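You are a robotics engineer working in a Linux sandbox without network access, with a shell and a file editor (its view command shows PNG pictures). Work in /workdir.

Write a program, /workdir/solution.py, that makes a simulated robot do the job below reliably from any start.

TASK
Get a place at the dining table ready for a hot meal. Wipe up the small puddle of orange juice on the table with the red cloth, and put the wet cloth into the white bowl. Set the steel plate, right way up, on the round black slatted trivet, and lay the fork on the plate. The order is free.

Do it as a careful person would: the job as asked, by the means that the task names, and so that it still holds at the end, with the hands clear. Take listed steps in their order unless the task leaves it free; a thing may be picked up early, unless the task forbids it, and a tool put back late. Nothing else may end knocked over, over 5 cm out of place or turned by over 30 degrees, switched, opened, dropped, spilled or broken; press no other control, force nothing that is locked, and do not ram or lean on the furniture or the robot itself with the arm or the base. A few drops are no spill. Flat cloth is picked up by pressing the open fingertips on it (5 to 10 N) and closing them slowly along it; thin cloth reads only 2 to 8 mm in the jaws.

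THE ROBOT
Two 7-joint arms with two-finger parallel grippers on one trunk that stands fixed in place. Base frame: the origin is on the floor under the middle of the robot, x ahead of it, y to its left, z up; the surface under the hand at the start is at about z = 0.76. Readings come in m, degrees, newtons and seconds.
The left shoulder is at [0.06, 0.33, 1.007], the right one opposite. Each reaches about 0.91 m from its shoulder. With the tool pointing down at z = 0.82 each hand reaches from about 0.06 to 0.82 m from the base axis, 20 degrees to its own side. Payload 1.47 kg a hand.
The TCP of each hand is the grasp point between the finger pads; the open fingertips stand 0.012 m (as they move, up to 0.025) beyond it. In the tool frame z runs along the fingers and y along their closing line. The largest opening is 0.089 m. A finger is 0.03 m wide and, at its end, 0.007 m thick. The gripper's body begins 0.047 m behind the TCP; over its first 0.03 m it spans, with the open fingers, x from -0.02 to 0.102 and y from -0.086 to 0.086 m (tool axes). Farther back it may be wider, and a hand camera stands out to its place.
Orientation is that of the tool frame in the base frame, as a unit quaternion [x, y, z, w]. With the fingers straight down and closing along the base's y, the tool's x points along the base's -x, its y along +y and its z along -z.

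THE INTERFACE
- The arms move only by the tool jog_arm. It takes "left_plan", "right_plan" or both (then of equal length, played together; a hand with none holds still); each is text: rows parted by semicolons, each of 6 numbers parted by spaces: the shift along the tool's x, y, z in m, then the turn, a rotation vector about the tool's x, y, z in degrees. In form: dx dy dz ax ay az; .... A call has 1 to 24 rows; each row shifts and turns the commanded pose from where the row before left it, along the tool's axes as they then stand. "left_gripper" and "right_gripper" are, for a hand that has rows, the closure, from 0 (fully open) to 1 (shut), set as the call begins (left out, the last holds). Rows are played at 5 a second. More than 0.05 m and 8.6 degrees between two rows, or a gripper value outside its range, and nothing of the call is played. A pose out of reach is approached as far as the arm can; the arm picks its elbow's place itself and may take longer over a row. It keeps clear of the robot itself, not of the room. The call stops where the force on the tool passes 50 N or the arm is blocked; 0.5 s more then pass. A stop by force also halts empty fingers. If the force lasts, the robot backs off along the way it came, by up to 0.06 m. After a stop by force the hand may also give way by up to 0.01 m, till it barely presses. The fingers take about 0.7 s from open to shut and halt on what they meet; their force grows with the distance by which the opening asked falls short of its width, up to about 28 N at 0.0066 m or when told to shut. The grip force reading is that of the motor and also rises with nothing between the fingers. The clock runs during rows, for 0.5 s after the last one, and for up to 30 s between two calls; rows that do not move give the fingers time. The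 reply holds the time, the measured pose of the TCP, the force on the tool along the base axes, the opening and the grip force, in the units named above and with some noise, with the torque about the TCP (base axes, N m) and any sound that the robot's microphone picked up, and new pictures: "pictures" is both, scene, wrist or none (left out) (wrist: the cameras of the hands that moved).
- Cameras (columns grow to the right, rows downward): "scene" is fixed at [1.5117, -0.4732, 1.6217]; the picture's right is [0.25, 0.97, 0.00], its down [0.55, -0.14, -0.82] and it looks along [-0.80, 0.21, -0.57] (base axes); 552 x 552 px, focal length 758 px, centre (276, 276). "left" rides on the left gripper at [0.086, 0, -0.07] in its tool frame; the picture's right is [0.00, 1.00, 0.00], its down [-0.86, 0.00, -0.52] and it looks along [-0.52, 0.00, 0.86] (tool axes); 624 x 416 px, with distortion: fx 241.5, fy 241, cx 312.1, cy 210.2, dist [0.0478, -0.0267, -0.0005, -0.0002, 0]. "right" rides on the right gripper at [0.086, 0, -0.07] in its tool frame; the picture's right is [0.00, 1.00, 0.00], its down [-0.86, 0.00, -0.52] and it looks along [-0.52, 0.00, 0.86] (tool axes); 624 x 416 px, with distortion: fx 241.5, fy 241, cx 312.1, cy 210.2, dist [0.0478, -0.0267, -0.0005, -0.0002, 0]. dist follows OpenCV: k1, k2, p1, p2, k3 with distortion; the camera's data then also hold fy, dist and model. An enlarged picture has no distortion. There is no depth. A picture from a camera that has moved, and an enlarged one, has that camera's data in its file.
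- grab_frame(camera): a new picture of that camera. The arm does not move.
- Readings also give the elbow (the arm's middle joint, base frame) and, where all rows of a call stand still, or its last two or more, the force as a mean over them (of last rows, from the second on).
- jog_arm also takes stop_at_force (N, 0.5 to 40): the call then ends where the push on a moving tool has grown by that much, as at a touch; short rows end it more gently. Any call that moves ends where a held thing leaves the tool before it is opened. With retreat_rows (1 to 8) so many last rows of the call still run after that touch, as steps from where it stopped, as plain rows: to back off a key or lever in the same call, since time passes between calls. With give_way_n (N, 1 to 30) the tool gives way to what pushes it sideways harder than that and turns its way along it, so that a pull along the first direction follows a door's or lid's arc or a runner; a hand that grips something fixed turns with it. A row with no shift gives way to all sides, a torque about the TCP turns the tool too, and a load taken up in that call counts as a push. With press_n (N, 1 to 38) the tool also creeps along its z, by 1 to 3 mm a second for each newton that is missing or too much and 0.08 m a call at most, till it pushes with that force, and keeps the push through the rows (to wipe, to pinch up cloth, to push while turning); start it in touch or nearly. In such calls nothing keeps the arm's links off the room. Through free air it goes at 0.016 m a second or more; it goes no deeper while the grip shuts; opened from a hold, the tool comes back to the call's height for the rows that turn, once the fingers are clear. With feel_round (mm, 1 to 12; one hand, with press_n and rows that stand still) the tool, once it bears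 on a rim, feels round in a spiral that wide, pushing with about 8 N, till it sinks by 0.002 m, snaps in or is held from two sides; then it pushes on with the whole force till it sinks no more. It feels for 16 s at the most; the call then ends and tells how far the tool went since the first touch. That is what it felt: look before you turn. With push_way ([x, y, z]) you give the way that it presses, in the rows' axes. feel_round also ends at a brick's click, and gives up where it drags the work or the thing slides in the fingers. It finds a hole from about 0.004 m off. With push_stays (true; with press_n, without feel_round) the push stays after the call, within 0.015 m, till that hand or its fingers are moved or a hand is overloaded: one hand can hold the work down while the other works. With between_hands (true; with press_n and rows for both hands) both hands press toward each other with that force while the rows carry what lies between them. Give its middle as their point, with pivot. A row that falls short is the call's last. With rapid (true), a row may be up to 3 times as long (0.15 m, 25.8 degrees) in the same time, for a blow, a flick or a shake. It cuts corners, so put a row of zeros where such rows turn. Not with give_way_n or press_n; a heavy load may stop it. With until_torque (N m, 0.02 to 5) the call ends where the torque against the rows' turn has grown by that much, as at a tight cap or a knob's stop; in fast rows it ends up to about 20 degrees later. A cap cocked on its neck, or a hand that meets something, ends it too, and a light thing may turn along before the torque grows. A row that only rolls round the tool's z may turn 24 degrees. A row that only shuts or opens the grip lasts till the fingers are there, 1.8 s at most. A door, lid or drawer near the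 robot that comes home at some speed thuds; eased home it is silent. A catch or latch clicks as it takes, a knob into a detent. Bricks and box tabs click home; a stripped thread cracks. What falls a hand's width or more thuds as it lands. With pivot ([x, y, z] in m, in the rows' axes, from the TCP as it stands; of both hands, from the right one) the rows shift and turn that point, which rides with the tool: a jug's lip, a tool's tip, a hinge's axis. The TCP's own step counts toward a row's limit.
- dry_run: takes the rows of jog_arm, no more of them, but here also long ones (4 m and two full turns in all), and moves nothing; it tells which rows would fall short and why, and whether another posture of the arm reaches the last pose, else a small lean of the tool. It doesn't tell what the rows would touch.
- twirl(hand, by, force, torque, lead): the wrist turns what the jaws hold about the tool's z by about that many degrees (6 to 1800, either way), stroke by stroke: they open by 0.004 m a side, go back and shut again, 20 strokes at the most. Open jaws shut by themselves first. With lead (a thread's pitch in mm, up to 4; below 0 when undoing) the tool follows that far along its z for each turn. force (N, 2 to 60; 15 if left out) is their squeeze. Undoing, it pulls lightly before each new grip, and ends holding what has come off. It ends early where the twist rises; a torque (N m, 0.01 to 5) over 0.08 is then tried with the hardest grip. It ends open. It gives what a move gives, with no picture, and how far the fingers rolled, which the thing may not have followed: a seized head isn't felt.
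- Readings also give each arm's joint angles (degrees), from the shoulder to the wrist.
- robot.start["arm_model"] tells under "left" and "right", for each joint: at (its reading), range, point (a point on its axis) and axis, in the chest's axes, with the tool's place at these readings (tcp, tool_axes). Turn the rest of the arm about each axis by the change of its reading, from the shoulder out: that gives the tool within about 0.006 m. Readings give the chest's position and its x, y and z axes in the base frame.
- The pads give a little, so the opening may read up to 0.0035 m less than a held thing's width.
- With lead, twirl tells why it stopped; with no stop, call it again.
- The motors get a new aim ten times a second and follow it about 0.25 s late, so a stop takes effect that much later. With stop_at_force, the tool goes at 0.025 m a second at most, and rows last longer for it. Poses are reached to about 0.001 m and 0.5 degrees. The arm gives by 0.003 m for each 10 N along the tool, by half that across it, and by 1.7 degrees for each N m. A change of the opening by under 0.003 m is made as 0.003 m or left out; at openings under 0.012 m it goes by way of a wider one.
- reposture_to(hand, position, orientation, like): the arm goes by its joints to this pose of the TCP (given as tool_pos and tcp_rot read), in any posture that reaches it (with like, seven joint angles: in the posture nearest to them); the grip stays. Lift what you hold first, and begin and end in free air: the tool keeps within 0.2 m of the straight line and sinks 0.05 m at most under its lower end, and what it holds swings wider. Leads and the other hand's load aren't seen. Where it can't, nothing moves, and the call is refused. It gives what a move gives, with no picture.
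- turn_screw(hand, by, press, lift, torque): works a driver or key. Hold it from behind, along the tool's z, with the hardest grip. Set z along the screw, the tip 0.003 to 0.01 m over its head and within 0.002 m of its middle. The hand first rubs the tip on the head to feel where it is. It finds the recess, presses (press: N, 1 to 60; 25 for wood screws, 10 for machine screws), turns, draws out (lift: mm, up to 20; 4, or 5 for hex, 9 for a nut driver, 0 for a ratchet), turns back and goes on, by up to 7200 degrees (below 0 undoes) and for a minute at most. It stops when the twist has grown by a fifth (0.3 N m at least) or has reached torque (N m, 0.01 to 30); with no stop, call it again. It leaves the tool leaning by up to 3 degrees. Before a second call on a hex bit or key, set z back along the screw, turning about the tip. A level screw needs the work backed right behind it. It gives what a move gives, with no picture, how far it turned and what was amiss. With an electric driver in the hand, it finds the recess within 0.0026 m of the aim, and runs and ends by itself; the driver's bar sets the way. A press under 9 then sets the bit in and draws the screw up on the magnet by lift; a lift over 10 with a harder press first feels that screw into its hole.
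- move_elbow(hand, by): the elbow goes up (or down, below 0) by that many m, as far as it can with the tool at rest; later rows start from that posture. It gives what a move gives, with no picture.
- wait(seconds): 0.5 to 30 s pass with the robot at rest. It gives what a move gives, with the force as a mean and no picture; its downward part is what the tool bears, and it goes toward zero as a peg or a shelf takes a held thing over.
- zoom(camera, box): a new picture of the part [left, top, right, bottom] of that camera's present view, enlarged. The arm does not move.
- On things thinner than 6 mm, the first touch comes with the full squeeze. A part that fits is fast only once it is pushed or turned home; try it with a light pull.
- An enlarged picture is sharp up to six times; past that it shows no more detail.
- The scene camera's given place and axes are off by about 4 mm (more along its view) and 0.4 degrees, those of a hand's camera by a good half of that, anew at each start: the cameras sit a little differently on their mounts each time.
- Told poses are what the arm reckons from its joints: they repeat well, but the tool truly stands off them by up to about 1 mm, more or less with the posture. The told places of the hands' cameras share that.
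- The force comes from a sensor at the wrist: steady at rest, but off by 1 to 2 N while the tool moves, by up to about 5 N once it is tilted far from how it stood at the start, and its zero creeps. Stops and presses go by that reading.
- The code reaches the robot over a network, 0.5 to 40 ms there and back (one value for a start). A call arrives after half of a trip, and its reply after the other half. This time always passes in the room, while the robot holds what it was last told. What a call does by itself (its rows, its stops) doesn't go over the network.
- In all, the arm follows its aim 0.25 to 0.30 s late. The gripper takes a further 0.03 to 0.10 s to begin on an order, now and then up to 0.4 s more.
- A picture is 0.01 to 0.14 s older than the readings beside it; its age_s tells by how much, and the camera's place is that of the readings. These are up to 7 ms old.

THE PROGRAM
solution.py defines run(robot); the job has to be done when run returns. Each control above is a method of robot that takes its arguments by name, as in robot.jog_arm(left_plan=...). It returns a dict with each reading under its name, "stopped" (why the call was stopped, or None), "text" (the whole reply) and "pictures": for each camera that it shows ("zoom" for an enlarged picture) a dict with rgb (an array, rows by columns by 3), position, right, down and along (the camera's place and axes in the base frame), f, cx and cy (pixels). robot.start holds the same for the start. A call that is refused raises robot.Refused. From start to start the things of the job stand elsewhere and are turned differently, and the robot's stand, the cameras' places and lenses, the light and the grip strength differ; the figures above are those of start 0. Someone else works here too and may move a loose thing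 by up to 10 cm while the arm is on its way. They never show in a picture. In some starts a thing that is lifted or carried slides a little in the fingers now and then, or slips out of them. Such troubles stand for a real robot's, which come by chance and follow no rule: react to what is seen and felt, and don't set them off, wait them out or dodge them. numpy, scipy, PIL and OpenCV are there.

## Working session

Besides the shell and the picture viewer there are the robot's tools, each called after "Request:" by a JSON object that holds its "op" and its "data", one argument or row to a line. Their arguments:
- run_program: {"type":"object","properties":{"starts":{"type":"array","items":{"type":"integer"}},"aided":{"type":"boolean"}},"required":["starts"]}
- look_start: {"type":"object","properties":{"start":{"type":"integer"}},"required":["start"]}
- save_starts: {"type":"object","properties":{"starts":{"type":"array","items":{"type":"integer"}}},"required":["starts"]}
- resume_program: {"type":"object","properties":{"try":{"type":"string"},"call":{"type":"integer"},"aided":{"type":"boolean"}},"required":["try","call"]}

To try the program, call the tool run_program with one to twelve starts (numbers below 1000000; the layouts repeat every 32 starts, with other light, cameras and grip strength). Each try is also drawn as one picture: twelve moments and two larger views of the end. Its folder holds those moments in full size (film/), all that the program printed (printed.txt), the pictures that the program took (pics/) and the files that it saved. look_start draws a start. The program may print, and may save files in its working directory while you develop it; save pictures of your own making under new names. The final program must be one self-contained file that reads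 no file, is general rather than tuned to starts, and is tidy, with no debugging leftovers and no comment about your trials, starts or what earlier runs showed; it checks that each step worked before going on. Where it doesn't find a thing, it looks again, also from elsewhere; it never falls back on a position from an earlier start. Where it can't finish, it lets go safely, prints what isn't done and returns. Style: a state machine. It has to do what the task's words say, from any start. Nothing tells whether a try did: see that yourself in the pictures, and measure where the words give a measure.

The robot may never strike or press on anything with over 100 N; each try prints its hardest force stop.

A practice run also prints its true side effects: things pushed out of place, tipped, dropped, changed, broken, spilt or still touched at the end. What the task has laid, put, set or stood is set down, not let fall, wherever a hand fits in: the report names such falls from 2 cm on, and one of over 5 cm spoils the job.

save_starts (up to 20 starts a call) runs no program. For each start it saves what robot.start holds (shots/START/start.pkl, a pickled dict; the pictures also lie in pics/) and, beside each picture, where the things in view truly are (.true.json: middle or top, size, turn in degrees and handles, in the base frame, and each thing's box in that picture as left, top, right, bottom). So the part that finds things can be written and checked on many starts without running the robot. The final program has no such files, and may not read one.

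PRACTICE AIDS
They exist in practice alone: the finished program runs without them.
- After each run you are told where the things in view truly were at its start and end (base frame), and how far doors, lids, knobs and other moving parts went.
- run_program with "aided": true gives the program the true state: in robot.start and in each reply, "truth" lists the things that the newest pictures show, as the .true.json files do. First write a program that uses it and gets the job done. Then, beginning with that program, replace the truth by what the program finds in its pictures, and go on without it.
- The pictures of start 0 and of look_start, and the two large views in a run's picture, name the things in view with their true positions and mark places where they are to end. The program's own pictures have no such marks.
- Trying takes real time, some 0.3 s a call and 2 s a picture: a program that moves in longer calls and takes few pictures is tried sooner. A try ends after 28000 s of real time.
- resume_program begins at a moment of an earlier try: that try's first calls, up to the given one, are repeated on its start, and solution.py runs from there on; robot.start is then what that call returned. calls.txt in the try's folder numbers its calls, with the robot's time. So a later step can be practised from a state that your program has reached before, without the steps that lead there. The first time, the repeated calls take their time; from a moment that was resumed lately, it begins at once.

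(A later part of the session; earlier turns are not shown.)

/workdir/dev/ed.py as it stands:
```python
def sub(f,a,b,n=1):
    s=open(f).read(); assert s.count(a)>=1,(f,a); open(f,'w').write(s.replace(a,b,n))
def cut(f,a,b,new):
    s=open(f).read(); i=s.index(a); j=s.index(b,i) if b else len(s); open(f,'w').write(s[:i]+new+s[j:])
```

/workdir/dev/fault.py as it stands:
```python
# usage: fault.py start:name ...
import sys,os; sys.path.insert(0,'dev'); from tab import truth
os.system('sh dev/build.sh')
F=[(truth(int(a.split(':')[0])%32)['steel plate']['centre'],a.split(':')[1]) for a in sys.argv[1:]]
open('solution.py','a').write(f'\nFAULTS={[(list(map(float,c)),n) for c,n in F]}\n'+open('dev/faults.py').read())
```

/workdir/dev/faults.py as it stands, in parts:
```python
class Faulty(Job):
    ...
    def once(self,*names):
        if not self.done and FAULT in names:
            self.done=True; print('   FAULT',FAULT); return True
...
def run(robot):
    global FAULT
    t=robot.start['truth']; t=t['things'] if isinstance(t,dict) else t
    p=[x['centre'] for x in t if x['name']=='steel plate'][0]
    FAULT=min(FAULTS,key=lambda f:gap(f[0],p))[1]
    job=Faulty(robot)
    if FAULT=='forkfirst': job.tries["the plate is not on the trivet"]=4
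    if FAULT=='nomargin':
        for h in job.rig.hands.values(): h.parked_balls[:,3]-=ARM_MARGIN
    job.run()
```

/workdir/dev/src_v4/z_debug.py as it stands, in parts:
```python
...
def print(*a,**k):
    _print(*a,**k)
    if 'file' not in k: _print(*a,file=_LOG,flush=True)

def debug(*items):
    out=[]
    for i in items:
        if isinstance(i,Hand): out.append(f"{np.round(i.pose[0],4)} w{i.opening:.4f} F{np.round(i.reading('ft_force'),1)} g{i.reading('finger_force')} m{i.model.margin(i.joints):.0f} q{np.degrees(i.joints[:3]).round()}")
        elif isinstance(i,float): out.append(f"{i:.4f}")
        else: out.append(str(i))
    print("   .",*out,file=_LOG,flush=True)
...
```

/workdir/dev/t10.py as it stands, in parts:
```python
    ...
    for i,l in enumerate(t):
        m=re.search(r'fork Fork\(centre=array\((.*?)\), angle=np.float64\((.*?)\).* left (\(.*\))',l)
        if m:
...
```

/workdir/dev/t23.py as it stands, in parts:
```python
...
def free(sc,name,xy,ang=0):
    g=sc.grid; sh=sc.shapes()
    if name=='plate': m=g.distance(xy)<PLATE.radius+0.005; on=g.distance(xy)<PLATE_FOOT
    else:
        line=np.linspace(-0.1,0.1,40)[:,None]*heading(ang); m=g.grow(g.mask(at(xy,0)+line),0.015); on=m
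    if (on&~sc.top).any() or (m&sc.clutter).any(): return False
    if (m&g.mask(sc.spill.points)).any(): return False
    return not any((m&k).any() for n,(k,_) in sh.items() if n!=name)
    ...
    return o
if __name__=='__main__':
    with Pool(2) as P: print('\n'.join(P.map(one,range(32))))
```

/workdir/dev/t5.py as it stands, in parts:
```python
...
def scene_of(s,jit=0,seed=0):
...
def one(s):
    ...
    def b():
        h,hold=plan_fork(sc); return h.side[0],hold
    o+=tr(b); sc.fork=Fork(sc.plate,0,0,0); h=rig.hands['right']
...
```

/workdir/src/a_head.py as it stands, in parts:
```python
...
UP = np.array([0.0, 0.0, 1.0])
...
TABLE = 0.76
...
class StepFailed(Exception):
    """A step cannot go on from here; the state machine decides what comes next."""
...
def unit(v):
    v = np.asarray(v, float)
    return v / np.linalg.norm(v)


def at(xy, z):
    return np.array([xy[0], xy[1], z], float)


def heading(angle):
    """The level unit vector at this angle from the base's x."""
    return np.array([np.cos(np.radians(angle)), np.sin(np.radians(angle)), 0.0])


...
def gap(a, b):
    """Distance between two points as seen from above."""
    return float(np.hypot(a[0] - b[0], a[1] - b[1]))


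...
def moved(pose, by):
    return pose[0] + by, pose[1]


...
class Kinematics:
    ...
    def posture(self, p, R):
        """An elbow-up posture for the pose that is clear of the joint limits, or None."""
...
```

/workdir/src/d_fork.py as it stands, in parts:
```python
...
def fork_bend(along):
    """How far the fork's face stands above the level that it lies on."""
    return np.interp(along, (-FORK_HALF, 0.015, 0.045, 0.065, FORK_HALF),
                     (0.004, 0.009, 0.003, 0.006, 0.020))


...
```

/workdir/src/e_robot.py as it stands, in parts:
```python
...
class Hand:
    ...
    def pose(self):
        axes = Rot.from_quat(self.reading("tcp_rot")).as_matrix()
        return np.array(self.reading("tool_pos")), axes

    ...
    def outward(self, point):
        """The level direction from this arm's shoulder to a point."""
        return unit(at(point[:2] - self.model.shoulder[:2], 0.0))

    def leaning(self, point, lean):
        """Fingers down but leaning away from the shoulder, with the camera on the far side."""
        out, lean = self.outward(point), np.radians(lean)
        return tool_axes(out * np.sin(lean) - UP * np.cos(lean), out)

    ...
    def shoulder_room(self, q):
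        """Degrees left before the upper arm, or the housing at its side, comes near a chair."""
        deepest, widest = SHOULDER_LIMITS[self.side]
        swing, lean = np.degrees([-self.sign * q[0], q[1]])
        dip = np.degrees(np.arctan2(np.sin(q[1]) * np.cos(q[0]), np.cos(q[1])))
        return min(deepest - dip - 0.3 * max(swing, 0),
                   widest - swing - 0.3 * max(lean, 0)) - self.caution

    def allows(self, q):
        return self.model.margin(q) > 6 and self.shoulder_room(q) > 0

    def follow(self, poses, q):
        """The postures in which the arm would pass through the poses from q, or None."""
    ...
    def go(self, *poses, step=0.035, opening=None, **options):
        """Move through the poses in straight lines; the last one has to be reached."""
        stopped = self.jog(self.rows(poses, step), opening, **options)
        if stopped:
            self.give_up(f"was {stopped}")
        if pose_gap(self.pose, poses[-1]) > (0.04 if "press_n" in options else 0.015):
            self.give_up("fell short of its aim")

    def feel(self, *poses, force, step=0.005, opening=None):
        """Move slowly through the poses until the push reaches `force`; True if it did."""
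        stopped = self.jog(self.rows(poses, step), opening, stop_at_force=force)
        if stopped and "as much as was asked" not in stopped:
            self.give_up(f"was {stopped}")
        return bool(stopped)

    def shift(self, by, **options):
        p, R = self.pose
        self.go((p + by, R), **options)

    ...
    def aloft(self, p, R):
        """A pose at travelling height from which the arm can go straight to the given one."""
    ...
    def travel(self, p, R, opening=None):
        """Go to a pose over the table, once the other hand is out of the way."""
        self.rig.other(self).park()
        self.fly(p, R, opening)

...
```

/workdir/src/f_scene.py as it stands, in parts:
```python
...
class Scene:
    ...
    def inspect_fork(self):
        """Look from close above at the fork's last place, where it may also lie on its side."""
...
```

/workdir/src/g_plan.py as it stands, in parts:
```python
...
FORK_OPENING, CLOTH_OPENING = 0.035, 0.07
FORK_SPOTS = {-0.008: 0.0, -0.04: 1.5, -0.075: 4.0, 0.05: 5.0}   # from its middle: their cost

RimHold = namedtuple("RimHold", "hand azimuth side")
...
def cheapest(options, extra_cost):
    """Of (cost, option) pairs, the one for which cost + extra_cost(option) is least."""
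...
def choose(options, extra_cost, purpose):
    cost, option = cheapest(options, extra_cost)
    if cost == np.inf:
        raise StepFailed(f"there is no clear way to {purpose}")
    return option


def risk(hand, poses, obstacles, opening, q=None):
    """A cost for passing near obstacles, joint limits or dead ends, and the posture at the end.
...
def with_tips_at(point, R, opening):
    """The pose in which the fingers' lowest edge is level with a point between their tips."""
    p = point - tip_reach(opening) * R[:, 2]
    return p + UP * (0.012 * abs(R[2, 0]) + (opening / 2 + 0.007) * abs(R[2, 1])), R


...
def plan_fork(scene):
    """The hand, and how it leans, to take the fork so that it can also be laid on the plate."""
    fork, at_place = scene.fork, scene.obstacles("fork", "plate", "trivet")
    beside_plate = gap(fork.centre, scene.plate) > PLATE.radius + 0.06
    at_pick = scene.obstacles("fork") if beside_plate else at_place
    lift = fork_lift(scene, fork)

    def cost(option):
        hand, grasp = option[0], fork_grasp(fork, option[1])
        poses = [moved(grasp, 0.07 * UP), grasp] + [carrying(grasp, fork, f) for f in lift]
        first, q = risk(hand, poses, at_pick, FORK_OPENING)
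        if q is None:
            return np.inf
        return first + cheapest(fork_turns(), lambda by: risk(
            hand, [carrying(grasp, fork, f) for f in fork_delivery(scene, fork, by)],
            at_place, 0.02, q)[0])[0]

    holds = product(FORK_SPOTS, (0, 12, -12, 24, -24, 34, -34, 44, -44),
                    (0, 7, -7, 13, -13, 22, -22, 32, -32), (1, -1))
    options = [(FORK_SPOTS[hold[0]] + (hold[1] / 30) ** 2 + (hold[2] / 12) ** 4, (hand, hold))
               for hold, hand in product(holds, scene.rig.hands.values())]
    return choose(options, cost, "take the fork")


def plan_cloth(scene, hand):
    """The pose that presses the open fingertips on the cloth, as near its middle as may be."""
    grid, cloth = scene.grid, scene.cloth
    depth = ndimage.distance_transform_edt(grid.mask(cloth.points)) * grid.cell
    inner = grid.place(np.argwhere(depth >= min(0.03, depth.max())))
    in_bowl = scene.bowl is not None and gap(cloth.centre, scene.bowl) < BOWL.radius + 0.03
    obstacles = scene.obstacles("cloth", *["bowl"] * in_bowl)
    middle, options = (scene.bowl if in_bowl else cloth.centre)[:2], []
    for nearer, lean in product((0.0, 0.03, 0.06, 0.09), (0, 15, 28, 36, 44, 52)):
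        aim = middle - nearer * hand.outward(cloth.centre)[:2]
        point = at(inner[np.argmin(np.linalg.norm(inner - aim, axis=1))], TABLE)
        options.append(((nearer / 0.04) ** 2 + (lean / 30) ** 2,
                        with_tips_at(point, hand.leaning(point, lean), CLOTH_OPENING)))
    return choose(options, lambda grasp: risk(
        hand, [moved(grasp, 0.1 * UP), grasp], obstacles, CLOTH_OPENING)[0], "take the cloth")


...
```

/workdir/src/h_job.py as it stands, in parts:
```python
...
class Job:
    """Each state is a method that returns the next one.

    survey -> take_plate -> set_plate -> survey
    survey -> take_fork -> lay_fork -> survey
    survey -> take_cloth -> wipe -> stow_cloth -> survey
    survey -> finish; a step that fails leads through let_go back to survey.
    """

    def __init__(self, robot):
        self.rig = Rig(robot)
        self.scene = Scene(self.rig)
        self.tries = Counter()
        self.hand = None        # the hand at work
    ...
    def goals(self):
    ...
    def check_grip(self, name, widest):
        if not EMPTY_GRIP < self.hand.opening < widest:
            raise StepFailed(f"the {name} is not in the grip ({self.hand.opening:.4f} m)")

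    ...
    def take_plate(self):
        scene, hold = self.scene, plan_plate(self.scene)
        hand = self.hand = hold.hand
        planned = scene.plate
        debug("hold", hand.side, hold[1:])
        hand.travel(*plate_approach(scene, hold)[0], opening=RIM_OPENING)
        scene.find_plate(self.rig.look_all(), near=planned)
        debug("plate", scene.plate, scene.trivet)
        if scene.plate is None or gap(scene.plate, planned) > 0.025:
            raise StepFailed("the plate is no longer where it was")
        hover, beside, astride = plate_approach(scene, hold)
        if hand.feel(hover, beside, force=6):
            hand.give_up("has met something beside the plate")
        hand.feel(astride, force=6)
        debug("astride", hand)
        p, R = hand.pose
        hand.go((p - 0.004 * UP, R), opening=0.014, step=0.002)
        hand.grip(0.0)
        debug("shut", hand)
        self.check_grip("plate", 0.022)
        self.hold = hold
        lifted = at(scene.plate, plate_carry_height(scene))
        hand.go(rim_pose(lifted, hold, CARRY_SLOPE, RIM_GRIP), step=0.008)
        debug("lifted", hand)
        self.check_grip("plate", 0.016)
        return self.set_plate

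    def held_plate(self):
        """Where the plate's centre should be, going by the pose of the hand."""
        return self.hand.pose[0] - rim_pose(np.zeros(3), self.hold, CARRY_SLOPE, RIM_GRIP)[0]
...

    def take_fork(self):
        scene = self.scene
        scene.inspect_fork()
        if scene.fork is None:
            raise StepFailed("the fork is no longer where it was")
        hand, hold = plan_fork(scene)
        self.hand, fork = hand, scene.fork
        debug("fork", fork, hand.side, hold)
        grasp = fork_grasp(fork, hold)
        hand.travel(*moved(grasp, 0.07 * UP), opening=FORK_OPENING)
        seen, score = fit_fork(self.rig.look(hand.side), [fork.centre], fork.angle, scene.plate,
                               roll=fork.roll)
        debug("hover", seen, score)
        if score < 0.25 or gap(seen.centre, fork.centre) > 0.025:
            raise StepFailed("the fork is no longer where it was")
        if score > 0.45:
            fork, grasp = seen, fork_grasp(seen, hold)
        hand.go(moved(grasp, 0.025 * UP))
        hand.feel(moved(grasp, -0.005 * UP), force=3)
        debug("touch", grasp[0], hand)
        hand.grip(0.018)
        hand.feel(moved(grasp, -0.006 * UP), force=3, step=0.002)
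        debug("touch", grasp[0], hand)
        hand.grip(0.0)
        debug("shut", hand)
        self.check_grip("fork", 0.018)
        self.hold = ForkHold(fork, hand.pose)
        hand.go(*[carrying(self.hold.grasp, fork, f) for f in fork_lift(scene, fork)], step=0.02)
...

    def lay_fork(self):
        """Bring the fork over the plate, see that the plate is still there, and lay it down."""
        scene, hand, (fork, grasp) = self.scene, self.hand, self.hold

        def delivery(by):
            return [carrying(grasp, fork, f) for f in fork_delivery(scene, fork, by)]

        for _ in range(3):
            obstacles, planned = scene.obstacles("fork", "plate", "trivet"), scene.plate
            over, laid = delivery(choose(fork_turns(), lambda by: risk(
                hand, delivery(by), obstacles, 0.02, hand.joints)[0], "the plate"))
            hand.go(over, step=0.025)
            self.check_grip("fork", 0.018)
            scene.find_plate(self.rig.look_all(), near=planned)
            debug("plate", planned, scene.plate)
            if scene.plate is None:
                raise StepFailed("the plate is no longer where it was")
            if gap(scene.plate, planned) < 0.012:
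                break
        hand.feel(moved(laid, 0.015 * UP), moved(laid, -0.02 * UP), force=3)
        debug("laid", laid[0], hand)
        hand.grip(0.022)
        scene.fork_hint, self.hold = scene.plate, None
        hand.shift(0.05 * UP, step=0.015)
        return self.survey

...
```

```bash
cd /workdir && cat > dev/t24.py <<'EOF'
from t23 import *
def one(s):
    rig,sc=scene_of(s); o=f'{s:3d} {np.round(sc.fork.centre[:2],2)} {sc.fork.angle:4.0f} '
    base=sc.fork; sc.plate=at(sc.trivet,0.803); res=[]
    for a in range(0,360,45):
        f=base._replace(centre=base.centre+0.09*heading(a))
        sc.fork=base
        if not free(sc,'fork',f.centre,f.angle): o+='-- '; continue
        sc.fork=f
        try:
            h,hold=plan_fork(sc); bad=hold[0]>0.03 or abs(hold[2])>13
            o+=f'{h.side[0]}'+(f'{hold[:3]}'.replace(' ','') if bad or hold[0]!=-0.008 or abs(hold[1])>34 else '')+'!'*bad+' '; res.append(bad*1)
        except StepFailed: o+='FAIL '; res.append(2)
    return o,res
if __name__=='__main__':
    with Pool(2) as P: out=P.map(one,range(32),chunksize=1)
    print('\n'.join(o for o,_ in out)); print(Counter(sum((r for _,r in out),[])))
EOF
time python3 dev/t24.py
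```

```text
  0 [ 0.62 -0.15] -118 r r r -- r r -- -- 
  1 [0.65 0.1 ]  170 l l l -- -- -- -- l 
  2 [0.77 0.14] -125 FAIL l(0.05,12,22)! -- -- l l -- r(0.05,34,7)! 
  3 [0.67 0.15]  -90 l -- l l l l -- -- 
  4 [0.59 0.06]  178 l l -- -- -- r -- -- 
  5 [ 0.53 -0.16] -139 r r -- -- r r r r 
  6 [0.62 0.05] -171 l l l -- -- r -- r 
  7 [0.57 0.17]  -13 l l -- -- -- -- -- r 
  8 [0.67 0.15]  -90 -- -- l l l l -- -- 
  9 [0.76 0.11]  -24 l(-0.04,-34,7) l(-0.04,-24,7) l l l -- -- l(-0.04,-34,7) 
 10 [0.57 0.15] -165 l l -- -- -- l l l 
 11 [0.59 0.14] -172 l l -- -- -- r -- l 
 12 [0.73 0.06]    4 r l l l r -- -- -- 
 13 [0.58 0.1 ] -164 l l -- -- -- r l r 
 14 [0.74 0.1 ]  160 l(0.05,24,7)! l l l l -- -- -- 
 15 [ 0.6  -0.04]  -89 -- l r r r r -- -- 
 16 [ 0.66 -0.16]  140 r r -- -- r -- r r 
 17 [0.81 0.17]  144 FAIL l(0.05,24,-22)! l l l l -- FAIL 
 18 [ 0.57 -0.17]   76 -- r -- -- r r r -- 
 19 [0.71 0.09]  176 l l l l l -- -- -- 
 20 [0.62 0.02]   86 -- -- l r r r r -- 
 21 [ 0.61 -0.21]   48 -- r r r r r -- -- 
 22 [0.73 0.12]  -22 l(-0.04,-24,0) l l l l -- -- l 
 23 [ 0.6 -0. ] -111 -- l l l l l r -- 
 24 [0.58 0.09]  109 -- l l l -- -- r -- 
 25 [0.62 0.14]    3 l l l -- -- r r l 
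 26 [ 0.63 -0.06]   92 -- -- r r r r -- -- 
 27 [0.71 0.1 ]   10 l l l l l l r r 
 28 [ 0.74 -0.28]  126 r r r r -- -- r r 
 29 [0.72 0.14]  -96 r(0.05,34,22)! l(-0.008,0,22)! l l l l -- r 
 30 [ 0.54 -0.23]   34 r r r r r r -- -- 
 31 [0.78 0.06] -150 r(0.05,34,-7)! r(0.05,34,-7)! l l l -- -- r 
Counter({0: 154, 1: 8, 2: 3})
real	2m31.678s
user	4m49.592s
sys	0m1.536s
```

```bash
cd /workdir && grep -n "drag" src/*.py; python3 - <<'EOF'
exec(open('dev/ed.py').read())
sub('src/g_plan.py','''FORK_SPOTS = {-0.008: 0.0, -0.04: 1.5, -0.075: 4.0, 0.05: 5.0}   # from its middle: their cost
''','''FORK_SPOTS = {-0.008: 0.0, -0.04: 1.5, -0.075: 4.0}     # on the handle, from the middle: their cost
FAR, AWKWARD = 0.72, 9.0                # a fork this far off and this costly to take is drawn near
''')
sub('src/g_plan.py','''    """The hand, and how it leans, to take the fork so that it can also be laid on the plate."""''',
'''    """The cost, and the hand with its hold, to take the fork and lay it on the plate."""''')
sub('src/g_plan.py','''    return choose(options, cost, "take the fork")
''','''    return cheapest(options, cost)


def plan_drag(scene):
    """The hand, and its poses: over a far fork, with the shut fingertips on it, and drawn back."""
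    fork, obstacles, options = scene.fork, scene.obstacles("fork"), []
    for hand, spot, lean in product(scene.rig.hands.values(), np.linspace(-0.085, 0.055, 8),
                                    (30, 44, 54, 62)):
        point = fork.centre + spot * heading(fork.angle) + fork_bend(spot) * UP
        out = hand.outward(point)
        beyond = 0.003 + 0.015 * np.cos(np.radians(lean))
        press = with_tips_at(point + beyond * out, hand.leaning(point, lean), 0.0)
        options.append((20 * abs(spot) + (lean / 40) ** 2,
                        (hand, [moved(press, 0.06 * UP), press, moved(press, -0.09 * out)])))
    return choose(options, lambda option: risk(*option, obstacles, 0.0)[0], "reach the fork")
''')
sub('src/h_job.py','''        hand, hold = plan_fork(scene)
        self.hand, fork = hand, scene.fork
''','''        fork, (cost, plan) = scene.fork, plan_fork(scene)
        distance = min(gap(hand.model.shoulder, fork.centre) for hand in self.rig.hands.values())
        debug("cost", cost, distance)
        if cost > AWKWARD and distance > FAR:
            return self.drag_fork
        if plan is None:
            raise StepFailed("there is no clear way to take the fork")
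        hand, hold = plan
        self.hand = hand
''')
sub('src/h_job.py','''    def lay_fork(self):''','''    def drag_fork(self):
        """Press on a fork that is too far off to take, and draw it nearer."""
        hand, (over, press, drawn) = plan_drag(self.scene)
        self.hand = hand
        debug("drag", hand.side, press[0], press[1][:, 2])
        hand.travel(*over, opening=0.0)
        hand.go(moved(press, 0.025 * UP))
        if not hand.feel(moved(press, -0.012 * UP), force=3):
            raise StepFailed("the fingertips have not met the fork")
        debug("touch", press[0], hand)
        hand.go((at(drawn[0], hand.pose[0][2]), drawn[1]), step=0.008, press_n=3,
                push_way=(drawn[1].T @ -UP).tolist())
        debug("drawn", hand)
        self.scene.fork_hint = self.scene.fork.centre + drawn[0] - press[0]
        hand.shift(0.05 * UP, step=0.01)
        return self.survey

    def lay_fork(self):''')
sub('src/h_job.py','''    survey -> take_fork -> lay_fork -> survey
''','''    survey -> take_fork -> lay_fork, or drag_fork if it is too far off -> survey
''')
sub('src/h_job.py','''        self.check_grip("plate", 0.016)
        return self.set_plate
''','''        self.check_grip("plate", 0.016)
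        if scene.fork_on_plate:
            scene.fork_hint = scene.trivet
        return self.set_plate
''')
sub('dev/t5.py',"h,hold=plan_fork(sc); return h.side[0],hold","c,(h,hold)=plan_fork(sc); return h.side[0],hold,round(float(c),1)")
EOF
cat > dev/t24.py <<'EOF'
from t23 import *
def one(s):
    rig,sc=scene_of(s); o=f'{s:3d} {np.round(sc.fork.centre[:2],2)} {sc.fork.angle:4.0f} '
    base=sc.fork; sc.plate=at(sc.trivet,0.803); res=[]
    for a in [None,*range(0,360,45)]:
        f=base if a is None else base._replace(centre=base.centre+0.1*heading(a))
        sc.fork=base
        if a is not None and not free(sc,'fork',f.centre,f.angle): o+='-- '; continue
        sc.fork=f
        c,plan=plan_fork(sc); d=min(gap(h.model.shoulder,f.centre) for h in rig.hands.values())
        if c>AWKWARD and d>FAR:
            try:
                h,poses=plan_drag(sc); sc.fork=f._replace(centre=f.centre+poses[2][0]-poses[1][0])
                o+=f'DRAG({h.side[0]},{np.degrees(np.arccos(-poses[0][1][2,2])):.0f},then {plan_fork(sc)[0]:.1f}) '
            except StepFailed: o+='DRAGFAIL '
        elif plan is None: o+='FAIL '
        else: o+=f'{plan[0].side[0]}{c:.1f}'+(f'{plan[1][:3]}'.replace(' ','') if c>5 else '')+' '
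    return o
if __name__=='__main__':
    with Pool(2) as P: print('\n'.join(P.map(one,[2,9,12,14,17,19,22,27,28,29,31,3],chunksize=1)))
EOF
time python3 dev/t24.py
```

```text
  2 [0.77 0.14] -125 l1.6 DRAGFAIL DRAG(l,30,then 2.0) -- -- l0.3 l0.5 -- DRAG(r,44,then 1.1) 
  9 [0.76 0.11]  -24 l1.1 l8.0(-0.075,-24,0) l4.0 l2.9 l0.2 l0.2 -- -- l5.6(-0.04,-34,7) 
 12 [0.73 0.06]    4 l0.7 l3.5 l1.6 l0.5 l0.1 r0.1 -- -- -- 
 14 [0.74 0.1 ]  160 l1.0 DRAG(l,30,then 1.1) l3.1 l0.7 l0.2 l0.2 -- -- -- 
 17 [0.81 0.17]  144 l3.2 DRAGFAIL DRAGFAIL -- l0.7 l0.5 l0.9 -- DRAGFAIL 
 19 [0.71 0.09]  176 l0.5 l5.8(-0.008,44,7) l1.4 l0.5 l0.3 l0.2 -- -- -- 
 22 [0.73 0.12]  -22 l0.6 l3.2 l2.7 l2.1 l0.2 l0.2 -- -- l2.7 
 27 [0.71 0.1 ]   10 l0.5 l2.2 l2.5 l0.4 l0.0 r0.0 r0.0 r0.5 r1.1 
 28 [ 0.74 -0.28]  126 r0.0 r1.9 r1.5 r0.1 r0.0 -- -- r3.4 r1.0 
 29 [0.72 0.14]  -96 l0.6 DRAG(r,54,then 2.0) -- -- l0.1 l0.1 l0.2 -- r5.3(-0.008,44,13) 
 31 [0.78 0.06] -150 r1.7 DRAG(r,54,then 1.7) DRAG(l,44,then 1.3) l1.7 l0.4 l0.4 -- -- r5.7(-0.008,34,7) 
  3 [0.67 0.15]  -90 l0.2 l2.5 -- l0.4 l0.1 l0.1 l0.1 -- -- 
real	2m7.799s
user	4m5.661s
sys	0m0.749s
```

```bash
cd /workdir && cat > dev/t25.py <<'EOF'
from t23 import *
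rig,sc=scene_of(17); sc.plate=at(sc.trivet,0.803); ob=sc.obstacles('fork')
for side,tgt in (('left',(0.85,0.17)),('right',(0.85,0.1))):
    h=rig.hands[side]; out=h.outward(np.array(tgt))
    for lean in (30,44,54,62,70):
        o=f'{side} {lean}: '
        for d in np.arange(0.74,0.96,0.02):
            pt=at(h.model.shoulder+d*out,TABLE+0.005); P=with_tips_at(pt,h.leaning(pt,lean),0.0)
            q=h.model.posture(*P)
            if q is None: o+=f'{d:.2f}:ik '; break
            if not h.allows(q): o+=f'{d:.2f}:sh{h.shoulder_room(q):.0f} '; continue
            up=moved(P,0.06*UP)
            if h.aloft(*up)[0] is None: o+=f'{d:.2f}:aloft '; continue
            o+=f'{d:.2f}:{risk(h,[up,P,moved(P,-0.09*out)],ob,0.0)[0]:.1f} '
        print(o)
EOF
python3 dev/t25.py; ls runs | grep -E "^0(19|20|21|22)"; for d in runs/019* runs/02[0-2]*; do echo $d; cat $d/printed.txt | cut -c1-200 | head -14; done
```

```text
left 30: 0.74:0.0 0.76:0.4 0.78:sh-0 0.80:sh-5 0.82:sh-10 0.84:sh-19 0.86:ik 
left 44: 0.74:0.1 0.76:0.4 0.78:0.7 0.80:sh-2 0.82:sh-6 0.84:sh-11 0.86:sh-16 0.88:ik 
left 54: 0.74:2.3 0.76:2.5 0.78:sh-2 0.80:sh-5 0.82:sh-8 0.84:sh-12 0.86:sh-17 0.88:sh-23 0.90:ik 
left 62: 0.74:sh-1 0.76:sh-3 0.78:sh-6 0.80:sh-9 0.82:sh-12 0.84:sh-16 0.86:sh-20 0.88:sh-26 0.90:ik 
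left 70: 0.74:sh-7 0.76:sh-9 0.78:sh-11 0.80:sh-14 0.82:sh-17 0.84:sh-21 0.86:sh-26 0.88:sh-32 0.90:ik 
right 30: 0.74:0.0 0.76:0.0 0.78:0.0 0.80:0.4 0.82:0.0 0.84:1.5 0.86:ik 
right 44: 0.74:0.0 0.76:0.0 0.78:0.0 0.80:0.0 0.82:0.0 0.84:0.0 0.86:0.7 0.88:ik 
right 54: 0.74:0.0 0.76:0.0 0.78:0.0 0.80:0.0 0.82:0.0 0.84:0.0 0.86:0.0 0.88:0.7 0.90:ik 
right 62: 0.74:1.2 0.76:1.2 0.78:1.2 0.80:1.2 0.82:1.2 0.84:1.2 0.86:1.6 0.88:sh-2 0.90:ik 
right 70: 0.74:inf 0.76:inf 0.78:inf 0.80:inf 0.82:inf 0.84:inf 0.86:sh-2 0.88:sh-9 0.90:ik 
019_start17
020_start17
021_start17
022_start17
runs/019_start17
free 0 -1 [-42.2   0.3 -63.1  74.7   0.9  40.4  -0.7]
STOP [-42.   15.8  -1.3  59.1   0.9  40.2  -0.6] stopped (left hand): the arm was blocked (upper arm on something outsi
STOP [-37.   30.6  -3.7  44.1   2.8  40.7  -1.3] stopped (left hand): the arm was blocked (upper arm on something outsi
STOP [-31.7  44.9  -2.2  35.    1.5  40.   -0.1] stopped (left hand): the arm was blocked (upper arm on something outsi
STOP [-41.   15.   57.3  59.5   2.4  39.7  -1. ] stopped (left hand): the arm was blocked; the commanded pose is now th
STOP [-49.6 -25.   -0.6 100.   -0.8  40.    0.9] stopped (left hand): the arm was blocked (upper arm on something outsi
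refused [60. 20.  0. 55.  0. 40.  0.] reposture_to was refused: it found no way there; nothing moved
runs/020_start17
refused [-28.  30.   0.  45.   0.  40.   0.] reposture_to was refused: it found no way there; nothing moved
refused [-28.  45.   0.  35.   0.  10.   0.] reposture_to was refused: it found no way there; nothing moved
refused [-28.  30.   0.  45.   0.  40.   0.] reposture_to was refused: it found no way there; nothing moved
refused [-22.  30.   0.  45.   0.  40.   0.] reposture_to was refused: it found no way there; nothing moved
refused [-22.  45.   0.  35.   0.  10.   0.] reposture_to was refused: it found no way there; nothing moved
refused [-22.  30.   0.  45.   0.  40.   0.] reposture_to was refused: it found no way there; nothing moved
refused [-15.  30.   0.  45.   0.  40.   0.] reposture_to was refused: it found no way there; nothing moved
refused [-15.  45.   0.  35.   0.  10.   0.] reposture_to was refused: it found no way there; nothing moved
refused [-15.  30.   0.  45.   0.  40.   0.] reposture_to was refused: it found no way there; nothing moved
refused [-5. 30.  0. 45.  0. 40.  0.] reposture_to was refused: it found no way there; nothing moved
refused [-5. 45.  0. 35.  0. 10.  0.] reposture_to was refused: it found no way there; nothing moved
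refused [-5. 30.  0. 45.  0. 40.  0.] reposture_to was refused: it found no way there; nothing moved
refused [10. 30.  0. 45.  0. 40.  0.] reposture_to was refused: it found no way there; nothing moved
refused [10. 45.  0. 35.  0. 10.  0.] reposture_to was refused: it found no way there; nothing moved
runs/021_start17
refused [-28.  45.   0.  35.   0.  10.   0.] reposture_to was refused: it found no way there; nothing moved
refused [-22.  45.   0.  35.   0.  10.   0.] reposture_to was refused: it found no way there; nothing moved
refused [-15.  45.   0.  35.   0.  10.   0.] reposture_to was refused: it found no way there; nothing moved
refused [-5. 45.  0. 35.  0. 10.  0.] reposture_to was refused: it found no way there; nothing moved
refused [10. 45.  0. 35.  0. 10.  0.] reposture_to was refused: it found no way there; nothing moved
refused [25. 45.  0. 35.  0. 10.  0.] reposture_to was refused: it found no way there; nothing moved
runs/022_start17
STOP [-27.7  47.6  -0.5  35.5   0.4  40.2   0.1] stopped (left hand): the arm was blocked (upper arm on something outsi
STOP [-22.3  52.8   0.4  35.7   0.   39.8  -0.4] stopped (left hand): the arm was blocked (upper arm on something outsi
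STOP [-22.3  53.4   0.4  34.   -0.1  41.   -0.4] stopped (left hand): the arm was blocked (upper arm on something outsi
STOP [-15.4  53.5   0.9  36.1  -0.9  39.9   0.1] stopped (left hand): the arm was blocked (upper arm on something outsi
STOP [-5.8 54.3  2.2 34.1 -2.6 41.2  1. ] stopped (left hand): the arm was blocked (upper arm on something outsi
STOP [ 9.8 62.2  0.5 33.3 -0.3 41.3 -0.2] stopped (left hand): the arm was blocked (upper arm on something outsi
free 25
```

```bash
cd /workdir && python3 - <<'EOF'
exec(open('dev/ed.py').read())
cut('src/g_plan.py','def plan_drag(scene):','def plan_cloth(','''def plan_drag(scene):
    """The hand, and its poses: over a far fork, with the shut fingertips on it, and drawn back."""
    fork, obstacles, options = scene.fork, scene.obstacles("fork"), []
    for hand, spot, lean in product(scene.rig.hands.values(), np.linspace(-0.085, 0.085, 13),
                                    (30, 44, 54)):
        point = fork.centre + spot * heading(fork.angle)
        out = hand.outward(point)
        beyond = 0.003 + 0.015 * np.cos(np.radians(lean))       # puts the tips' lower edge on it
        press = with_tips_at(point + beyond * out, hand.leaning(point, lean), 0.0)
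        options.append(((spot / 0.04) ** 2 + (lean / 40) ** 2,
                        (hand, [moved(press, 0.06 * UP), press, moved(press, -0.09 * out)])))
    return choose(options, lambda option: risk(*option, obstacles, 0.0)[0], "reach the fork")


''')
sub('src/h_job.py','''        hand.go(moved(press, 0.025 * UP))
        if not hand.feel(moved(press, -0.012 * UP), force=3):''','''        hand.go(moved(press, 0.03 * UP))
        if not hand.feel(moved(press, -0.005 * UP), force=3):''')
sub('dev/faults.py','''    def lay_fork(self):''','''    def take_fork(self):
        global AWKWARD
        if self.once('push'):
            s=self.scene; s.inspect_fork(); f=s.fork
            if f is None: self.done=False; raise StepFailed('gone')
            hand,(over,press,drawn)=plan_drag(s); self.hand=hand
            hand.travel(*over,opening=0.0); hand.go(moved(press,0.03*UP)); hand.feel(moved(press,-0.005*UP),force=3)
            p,R=hand.pose; way=unit(press[0]-drawn[0])
            for d in np.arange(0.08,-0.01,-0.01):
                if hand.follow([(p+d*way,R)],hand.joints): break
            debug('push',hand.side,d)
            hand.go((p+d*way,R),step=0.008,press_n=3,push_way=(R.T@-UP).tolist()); hand.shift(0.05*UP,step=0.01)
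            s.fork_hint=f.centre+d*way; self.force=True
            return self.survey
        if getattr(self,'force',False) or self.once('drag'):
            self.force=False; self.scene.inspect_fork()
            if self.scene.fork is not None: return self.drag_fork
            self.force=True
        return super().take_fork()
    def lay_fork(self):''')
sub('dev/faults.py','''    if FAULT=='forkfirst': job''','''    if FAULT in('push','drag','none'):
        for g in job.goals()[2:]: job.tries[g.complaint]=99
    if FAULT=='forkfirst': job''')
EOF
sed -i 's/\[2,9,12,14,17,19,22,27,28,29,31,3\]/[2,17]/' dev/t24.py; python3 dev/t24.py; python3 dev/fault.py 2:none 17:drag 31:push 29:push 14:push 9:push 1:forkfirst
```

```text
  2 [0.77 0.14] -125 l1.6 DRAG(r,54,then 3.0) DRAG(l,44,then 1.7) -- -- l0.3 l0.5 -- DRAG(r,44,then 1.1) 
 17 [0.81 0.17]  144 l3.2 DRAGFAIL DRAGFAIL -- l0.7 l0.5 l0.9 -- DRAGFAIL 
```

Request:
{"op": "run_program", "data": {
  "starts": [2,17,31,29,14,9,1],
  "aided": true
}}

```text
start 2: the program ran to its end; ended at 81 s after 75 calls; force stops 0; side effects: none; picture: runs/030_start2/film.png
truly, at the start (base frame, m): red cloth middle [0.908, -0.151, 0.773], its own corners [[0.857, -0.02, 0.763], [0.831, -0.169, 0.766], [0.851, -0.242, 0.783], [0.966, -0.049, 0.781]], 51% lying open; cereal bowl middle [0.65, -0.29, 0.794], turned -90.0 degrees; steel plate middle [0.426, -0.07, 0.774], turned 174.0 degrees; trivet middle [0.37, 0.17, 0.769], turned -90.0 degrees; fork middle [0.766, 0.142, 0.771], turned -125.0 degrees
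truly, at the end (base frame, m): red cloth middle [0.908, -0.151, 0.773], its own corners [[0.857, -0.02, 0.763], [0.831, -0.169, 0.766], [0.851, -0.242, 0.783], [0.966, -0.049, 0.781]], 51% lying open; cereal bowl middle [0.65, -0.29, 0.794], turned -90.0 degrees; steel plate middle [0.374, 0.175, 0.792], turned -170.0 degrees; trivet middle [0.37, 0.17, 0.769], turned -90.0 degrees; fork middle [0.371, 0.179, 0.805], turned -80.0 degrees
   0.0 s  survey
   7.2 s  take_plate
  25.5 s  set_plate
  35.8 s  survey
  40.6 s  take_fork
  65.7 s  lay_fork
  74.4 s  survey
  79.0 s  finish
Not done: the puddle is not wiped up; the cloth is not in the bowl.

start 17: the program ran to its end; ended at 103 s after 98 calls; force stops 0; side effects: none; picture: runs/030_start17/film.png
truly, at the start (base frame, m): red cloth middle [0.908, -0.101, 0.773], its own corners [[0.857, 0.03, 0.763], [0.831, -0.119, 0.766], [0.851, -0.192, 0.783], [0.966, 0.001, 0.781]], 51% lying open; cereal bowl middle [0.65, -0.24, 0.794], turned -90.0 degrees; steel plate middle [0.397, -0.083, 0.774], turned 108.0 degrees; trivet middle [0.37, 0.22, 0.769], turned -90.0 degrees; fork middle [0.807, 0.17, 0.771], turned 144.0 degrees
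truly, at the end (base frame, m): red cloth middle [0.908, -0.101, 0.773], its own corners [[0.857, 0.03, 0.763], [0.831, -0.119, 0.766], [0.851, -0.192, 0.783], [0.966, 0.001, 0.781]], 51% lying open; cereal bowl middle [0.65, -0.24, 0.794], turned -90.0 degrees; steel plate middle [0.373, 0.229, 0.792], turned 108.0 degrees; trivet middle [0.37, 0.22, 0.769], turned -90.0 degrees; fork middle [0.367, 0.21, 0.801], turned 75.0 degrees
   0.0 s  survey
   7.3 s  take_plate
  25.9 s  set_plate
  38.1 s  survey
  43.5 s  take_fork
   FAULT drag
  49.3 s  drag_fork
  61.2 s  survey
  66.7 s  take_fork
  87.7 s  lay_fork
  96.5 s  survey
 101.3 s  finish
Not done: the puddle is not wiped up; the cloth is not in the bowl.

start 31: the program ran to its end; ended at 219 s after 183 calls; force stops 0; side effects: none; picture: runs/030_start31/film.png
truly, at the start (base frame, m): red cloth middle [0.908, -0.201, 0.773], its own corners [[0.857, -0.07, 0.763], [0.831, -0.219, 0.766], [0.851, -0.293, 0.783], [0.966, -0.099, 0.781]], 51% lying open; cereal bowl middle [0.65, -0.34, 0.794], turned -90.0 degrees; steel plate middle [0.412, -0.254, 0.774], turned -72.0 degrees; trivet middle [0.37, 0.12, 0.769], turned -90.0 degrees; fork middle [0.775, 0.055, 0.771], turned -150.0 degrees
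truly, at the end (base frame, m): red cloth middle [0.908, -0.201, 0.773], its own corners [[0.857, -0.07, 0.763], [0.831, -0.219, 0.766], [0.851, -0.293, 0.783], [0.966, -0.099, 0.781]], 51% lying open; cereal bowl middle [0.65, -0.34, 0.794], turned -90.0 degrees; steel plate middle [0.373, 0.121, 0.792], turned -21.0 degrees; trivet middle [0.37, 0.12, 0.769], turned -90.0 degrees; fork middle [0.387, 0.136, 0.801], turned -127.0 degrees
   0.0 s  survey
   6.9 s  take_plate
  29.0 s  set_plate
  42.6 s  survey
  50.5 s  take_fork
   FAULT push
  74.2 s  survey
  80.0 s  take_fork
  85.5 s  drag_fork
 105.6 s  survey
 111.0 s  take_fork
          the right arm was stopped in row 5 (right hand): the held thing left the tool; the commanded pose is now the measured one
 137.0 s  let_go
 139.8 s  survey
 144.9 s  take_fork
          the right arm was stopped in row 7 (right hand): the held thing left the tool; the commanded pose is now the measured one
 169.9 s  let_go
 172.8 s  survey
 178.3 s  take_fork
 202.8 s  lay_fork
 211.3 s  survey
 216.2 s  finish
Not done: the puddle is not wiped up; the cloth is not in the bowl.

start 29: the program ran to its end; ended at 129 s after 118 calls; force stops 0; side effects: none; picture: runs/030_start29/film.png
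truly, at the start (base frame, m): red cloth middle [0.908, -0.151, 0.773], its own corners [[0.857, -0.02, 0.763], [0.831, -0.169, 0.766], [0.851, -0.243, 0.783], [0.966, -0.049, 0.781]], 51% lying open; cereal bowl middle [0.65, -0.29, 0.794], turned -90.0 degrees; steel plate middle [0.39, -0.106, 0.774], turned 72.0 degrees; trivet middle [0.37, 0.17, 0.769], turned -90.0 degrees; fork middle [0.72, 0.139, 0.771], turned -96.0 degrees; lid middle [0.749, 0.274, 0.771], turned -44.0 degrees
truly, at the end (base frame, m): red cloth middle [0.908, -0.151, 0.773], its own corners [[0.857, -0.02, 0.763], [0.831, -0.169, 0.766], [0.851, -0.243, 0.783], [0.966, -0.049, 0.781]], 51% lying open; cereal bowl middle [0.65, -0.29, 0.794], turned -90.0 degrees; steel plate middle [0.377, 0.156, 0.792], turned 72.0 degrees; fork middle [0.384, 0.162, 0.805], turned -139.0 degrees
   0.0 s  survey
   7.8 s  take_plate
  25.8 s  set_plate
  38.4 s  survey
  45.0 s  take_fork
   FAULT push
  62.0 s  survey
  69.1 s  take_fork
  75.2 s  drag_fork
  85.0 s  survey
  89.9 s  take_fork
 114.2 s  lay_fork
 122.5 s  survey
 127.0 s  finish
Not done: the puddle is not wiped up; the cloth is not in the bowl.

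start 14: the program ran to its end; ended at 139 s after 124 calls; force stops 0; side effects: none; picture: runs/030_start14/film.png
truly, at the start (base frame, m): red cloth middle [0.908, -0.151, 0.773], its own corners [[0.857, -0.02, 0.763], [0.831, -0.169, 0.766], [0.851, -0.243, 0.783], [0.966, -0.049, 0.781]], 51% lying open; cereal bowl middle [0.65, -0.29, 0.794], turned -90.0 degrees; steel plate middle [0.395, -0.115, 0.774], turned -73.0 degrees; trivet middle [0.37, 0.17, 0.769], turned -90.0 degrees; fork middle [0.742, 0.095, 0.771], turned 160.0 degrees
truly, at the end (base frame, m): red cloth middle [0.908, -0.151, 0.773], its own corners [[0.857, -0.02, 0.763], [0.831, -0.169, 0.766], [0.851, -0.243, 0.783], [0.966, -0.049, 0.781]], 51% lying open; cereal bowl middle [0.65, -0.29, 0.794], turned -90.0 degrees; steel plate middle [0.377, 0.16, 0.792], turned -73.0 degrees; trivet middle [0.37, 0.17, 0.769], turned -90.0 degrees; fork middle [0.379, 0.141, 0.801], turned 98.0 degrees
   0.0 s  survey
   8.0 s  take_plate
  25.2 s  set_plate
  38.9 s  survey
  45.6 s  take_fork
   FAULT push
  68.4 s  survey
  74.1 s  take_fork
  80.0 s  drag_fork
  98.6 s  survey
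 104.0 s  take_fork
 122.1 s  lay_fork
 130.7 s  survey
 136.7 s  finish
Not done: the puddle is not wiped up; the cloth is not in the bowl.

start 9: the program ran to its end; ended at 123 s after 116 calls; force stops 0; side effects: none; picture: runs/030_start9/film.png
truly, at the start (base frame, m): red cloth middle [0.908, -0.151, 0.773], its own corners [[0.857, -0.02, 0.763], [0.831, -0.169, 0.766], [0.851, -0.242, 0.783], [0.966, -0.049, 0.781]], 51% lying open; cereal bowl middle [0.65, -0.29, 0.794], turned -90.0 degrees; steel plate middle [0.404, -0.174, 0.774], turned -13.0 degrees; trivet middle [0.37, 0.17, 0.769], turned -90.0 degrees; fork middle [0.764, 0.106, 0.771], turned -24.0 degrees
truly, at the end (base frame, m): red cloth middle [0.908, -0.151, 0.773], its own corners [[0.857, -0.02, 0.763], [0.831, -0.169, 0.766], [0.851, -0.242, 0.783], [0.966, -0.049, 0.781]], 51% lying open; cereal bowl middle [0.65, -0.29, 0.794], turned -90.0 degrees; steel plate middle [0.372, 0.168, 0.792], turned -12.0 degrees; trivet middle [0.37, 0.17, 0.769], turned -90.0 degrees; fork middle [0.356, 0.155, 0.801], turned 37.0 degrees
   0.0 s  survey
   7.2 s  take_plate
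  26.0 s  set_plate
  38.9 s  survey
  43.7 s  take_fork
   FAULT push
  59.1 s  survey
  65.6 s  take_fork
  71.5 s  drag_fork
  81.3 s  survey
  86.8 s  take_fork
 105.6 s  lay_fork
 114.2 s  survey
 121.0 s  finish
Not done: the puddle is not wiped up; the cloth is not in the bowl.

start 1: the program ran to its end; ended at 153 s after 131 calls; force stops 0; side effects: none; picture: runs/030_start1/film.png
truly, at the start (base frame, m): red cloth middle [0.908, -0.151, 0.773], its own corners [[0.857, -0.02, 0.763], [0.831, -0.169, 0.766], [0.851, -0.242, 0.783], [0.966, -0.049, 0.781]], 51% lying open; cereal bowl middle [0.65, -0.29, 0.794], turned -90.0 degrees; steel plate middle [0.405, -0.147, 0.774], turned 127.0 degrees; trivet middle [0.37, 0.17, 0.769], turned -90.0 degrees; fork middle [0.653, 0.099, 0.771], turned 170.0 degrees
truly, at the end (base frame, m): red cloth middle [0.648, -0.296, 0.8], its own corners [[0.632, -0.243, 0.787], [0.598, -0.284, 0.822], [0.597, -0.295, 0.809], [0.646, -0.274, 0.774]], 18% lying open; cereal bowl middle [0.65, -0.29, 0.794], turned -90.0 degrees; steel plate middle [0.38, 0.174, 0.792], turned 142.0 degrees; trivet middle [0.37, 0.17, 0.769], turned -90.0 degrees; fork middle [0.4, 0.179, 0.801], turned -173.0 degrees
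   0.0 s  survey
   7.2 s  take_fork
  24.3 s  lay_fork
  32.5 s  survey
  38.2 s  take_cloth
  58.6 s  wipe
  78.1 s  stow_cloth
  89.6 s  survey
 100.3 s  take_plate
 120.5 s  set_plate
 134.6 s  survey
 148.4 s  finish
The place is ready.
```

```bash
cd /workdir; for s in 17 31 29 14 9; do echo == $s; grep -E "TRUTH|\. fork|\. push|\. drag|drawn|cost|touch|shut|lifted|left the" runs/030_start$s/log.txt | sed -E "s/TRUTH.*\('fork'/TRUTH fork/; s/np.float64//g; s/ +/ /g; s/Fork\(centre=array//; s/pitch=.*roll=0\)//" | cut -c1-130 | tail -n +4 | if [ $s = 31 ]; then cat; else grep -E "TRUTH|push|drag|drawn"; fi; done
```

```text
== 17
 . TRUTH fork, [0.807, 0.17, 0.771], 144.0, 0)]
 . drag left [0.801 0.182 0.787] [ 0.49 -0.098 -0.866]
 . drawn [0.713 0.199 0.79 ] w0.0000 F[ 1.2 -0.3 2.9] g20.2 m73 q[11. 38. 1.]
 . TRUTH fork, [0.787, 0.14, 0.771], 151.0, 0)]
 . TRUTH fork, [0.367, 0.21, 0.801], 75.0, 10)]
== 31
 . TRUTH fork, [0.775, 0.055, 0.771], -150.0, 0)]
 . push right 0.0300
 . TRUTH fork, [0.775, 0.055, 0.771], -150.0, 0)]
 . drag right [0.767 0.05 0.787] [ 0.44 0.237 -0.866]
 . touch [0.767 0.05 0.787] [0.768 0.051 0.8 ] w0.0000 F[0. 0.6 0.6] g17.2 m32 q[29. 63. -0.]
 . drawn [0.688 0.007 0.8 ] w0.0000 F[0.9 0.9 3. ] g17.0 m67 q[28. 44. 0.]
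 . TRUTH fork, [0.697, 0.012, 0.771], -150.0, 0)]
 . cost 0.5158 0.7122
 . fork ([0.697, 0.012, 0.76 ]), angle=(209.79924495850776),  right (-0.008, 12, -7, -1)
 . touch [0.698 0.01 0.789] [0.699 0.01 0.79 ] w0.0348 F[0.1 0.6 0.9] g0.1 m39 q[24. 55. 4.]
 . touch [0.698 0.01 0.789] [0.699 0.01 0.789] w0.0180 F[0.3 0.4 1.1] g0.0 m39 q[24. 55. 4.]
 . shut [0.699 0.01 0.789] w0.0080 F[0.2 0.6 0.5] g23.4 m39 q[23. 55. 4.]
 the right arm was stopped in row 5 (right hand): the held thing left the tool; the commanded pose is now the measured one
 . TRUTH fork, [0.69, 0.019, 0.771], -145.0, 0)]
 . cost 0.5158 0.7039
 . fork ([0.692, 0.02 , 0.76 ]), angle=(214.66766657633858),  right (-0.008, 12, -7, -1)
 . touch [0.692 0.017 0.789] [0.692 0.017 0.789] w0.0348 F[0.6 0.4 1.2] g0.1 m39 q[24. 55. 4.]
 . touch [0.692 0.017 0.789] [0.692 0.018 0.789] w0.0180 F[-0.1 0.8 0.5] g0.0 m39 q[24. 55. 4.]
 . shut [0.692 0.017 0.789] w0.0080 F[0.2 0.4 0. ] g22.7 m39 q[24. 55. 4.]
 the right arm was stopped in row 7 (right hand): the held thing left the tool; the commanded pose is now the measured one
 . TRUTH fork, [0.642, 0.036, 0.771], -144.0, 0)]
 . cost 0.0600 0.6531
 . fork ([0.644, 0.036, 0.76 ]), angle=(216.35590549401886),  left (-0.008, 0, 0, 1)
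 . touch [0.65 0.04 0.784] [0.651 0.039 0.785] w0.0348 F[0.4 0.2 1.2] g0.1 m47 q[25. 49. 2.]
 . touch [0.65 0.04 0.784] [0.65 0.039 0.786] w0.0176 F[-0.3 0.6 1.7] g0.1 m47 q[25. 49. 2.]
 . shut [0.65 0.039 0.786] w0.0084 F[-0.3 0.4 0.9] g22.7 m47 q[25. 49. 2.]
 . lifted [0.601 0.054 0.849] w0.0084 F[ 0. 0.4 -0.1] g22.9 m60 q[24. 33. 3.]
 . TRUTH fork, [0.387, 0.136, 0.801], -127.0, 10)]
== 29
 . TRUTH fork, [0.72, 0.139, 0.771], -96.0, 0)]
 . push left 0.0800
 . TRUTH fork, [0.721, 0.139, 0.771], -96.0, 0)]
 . drag left [0.723 0.139 0.787] [ 0.48 -0.138 -0.866]
 . drawn [0.637 0.164 0.789] w0.0000 F[ 2.6 -0.6 3.7] g22.5 m56 q[16. 29. -0.]
 . TRUTH fork, [0.717, 0.139, 0.771], -93.0, 0)]
 . TRUTH fork, [0.384, 0.162, 0.805], -139.0, 6)]
== 14
 . TRUTH fork, [0.742, 0.095, 0.771], 160.0, 0)]
 . push right 0.0200
 . TRUTH fork, [0.742, 0.095, 0.771], 160.0, 0)]
 . drag right [0.741 0.099 0.787] [ 0.423 0.266 -0.866]
 . drawn [0.665 0.051 0.799] w0.0000 F[0.8 0.7 2.8] g19.2 m66 q[32. 44. 0.]
 . TRUTH fork, [0.666, 0.047, 0.771], 158.0, 0)]
 . TRUTH fork, [0.379, 0.141, 0.801], 98.0, 10)]
== 9
 . TRUTH fork, [0.764, 0.106, 0.771], -24.0, 0)]
 . push left 0.0400
 . TRUTH fork, [0.804, 0.092, 0.771], -24.0, 0)]
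 . drag left [0.782 0.101 0.787] [ 0.477 -0.151 -0.866]
 . drawn [0.697 0.128 0.793] w0.0000 F[ 0.7 -0.8 2.2] g23.0 m73 q[19. 38. -1.]
 . TRUTH fork, [0.752, 0.11, 0.771], -22.0, 0)]
 . TRUTH fork, [0.356, 0.155, 0.801], 37.0, 10)]
```

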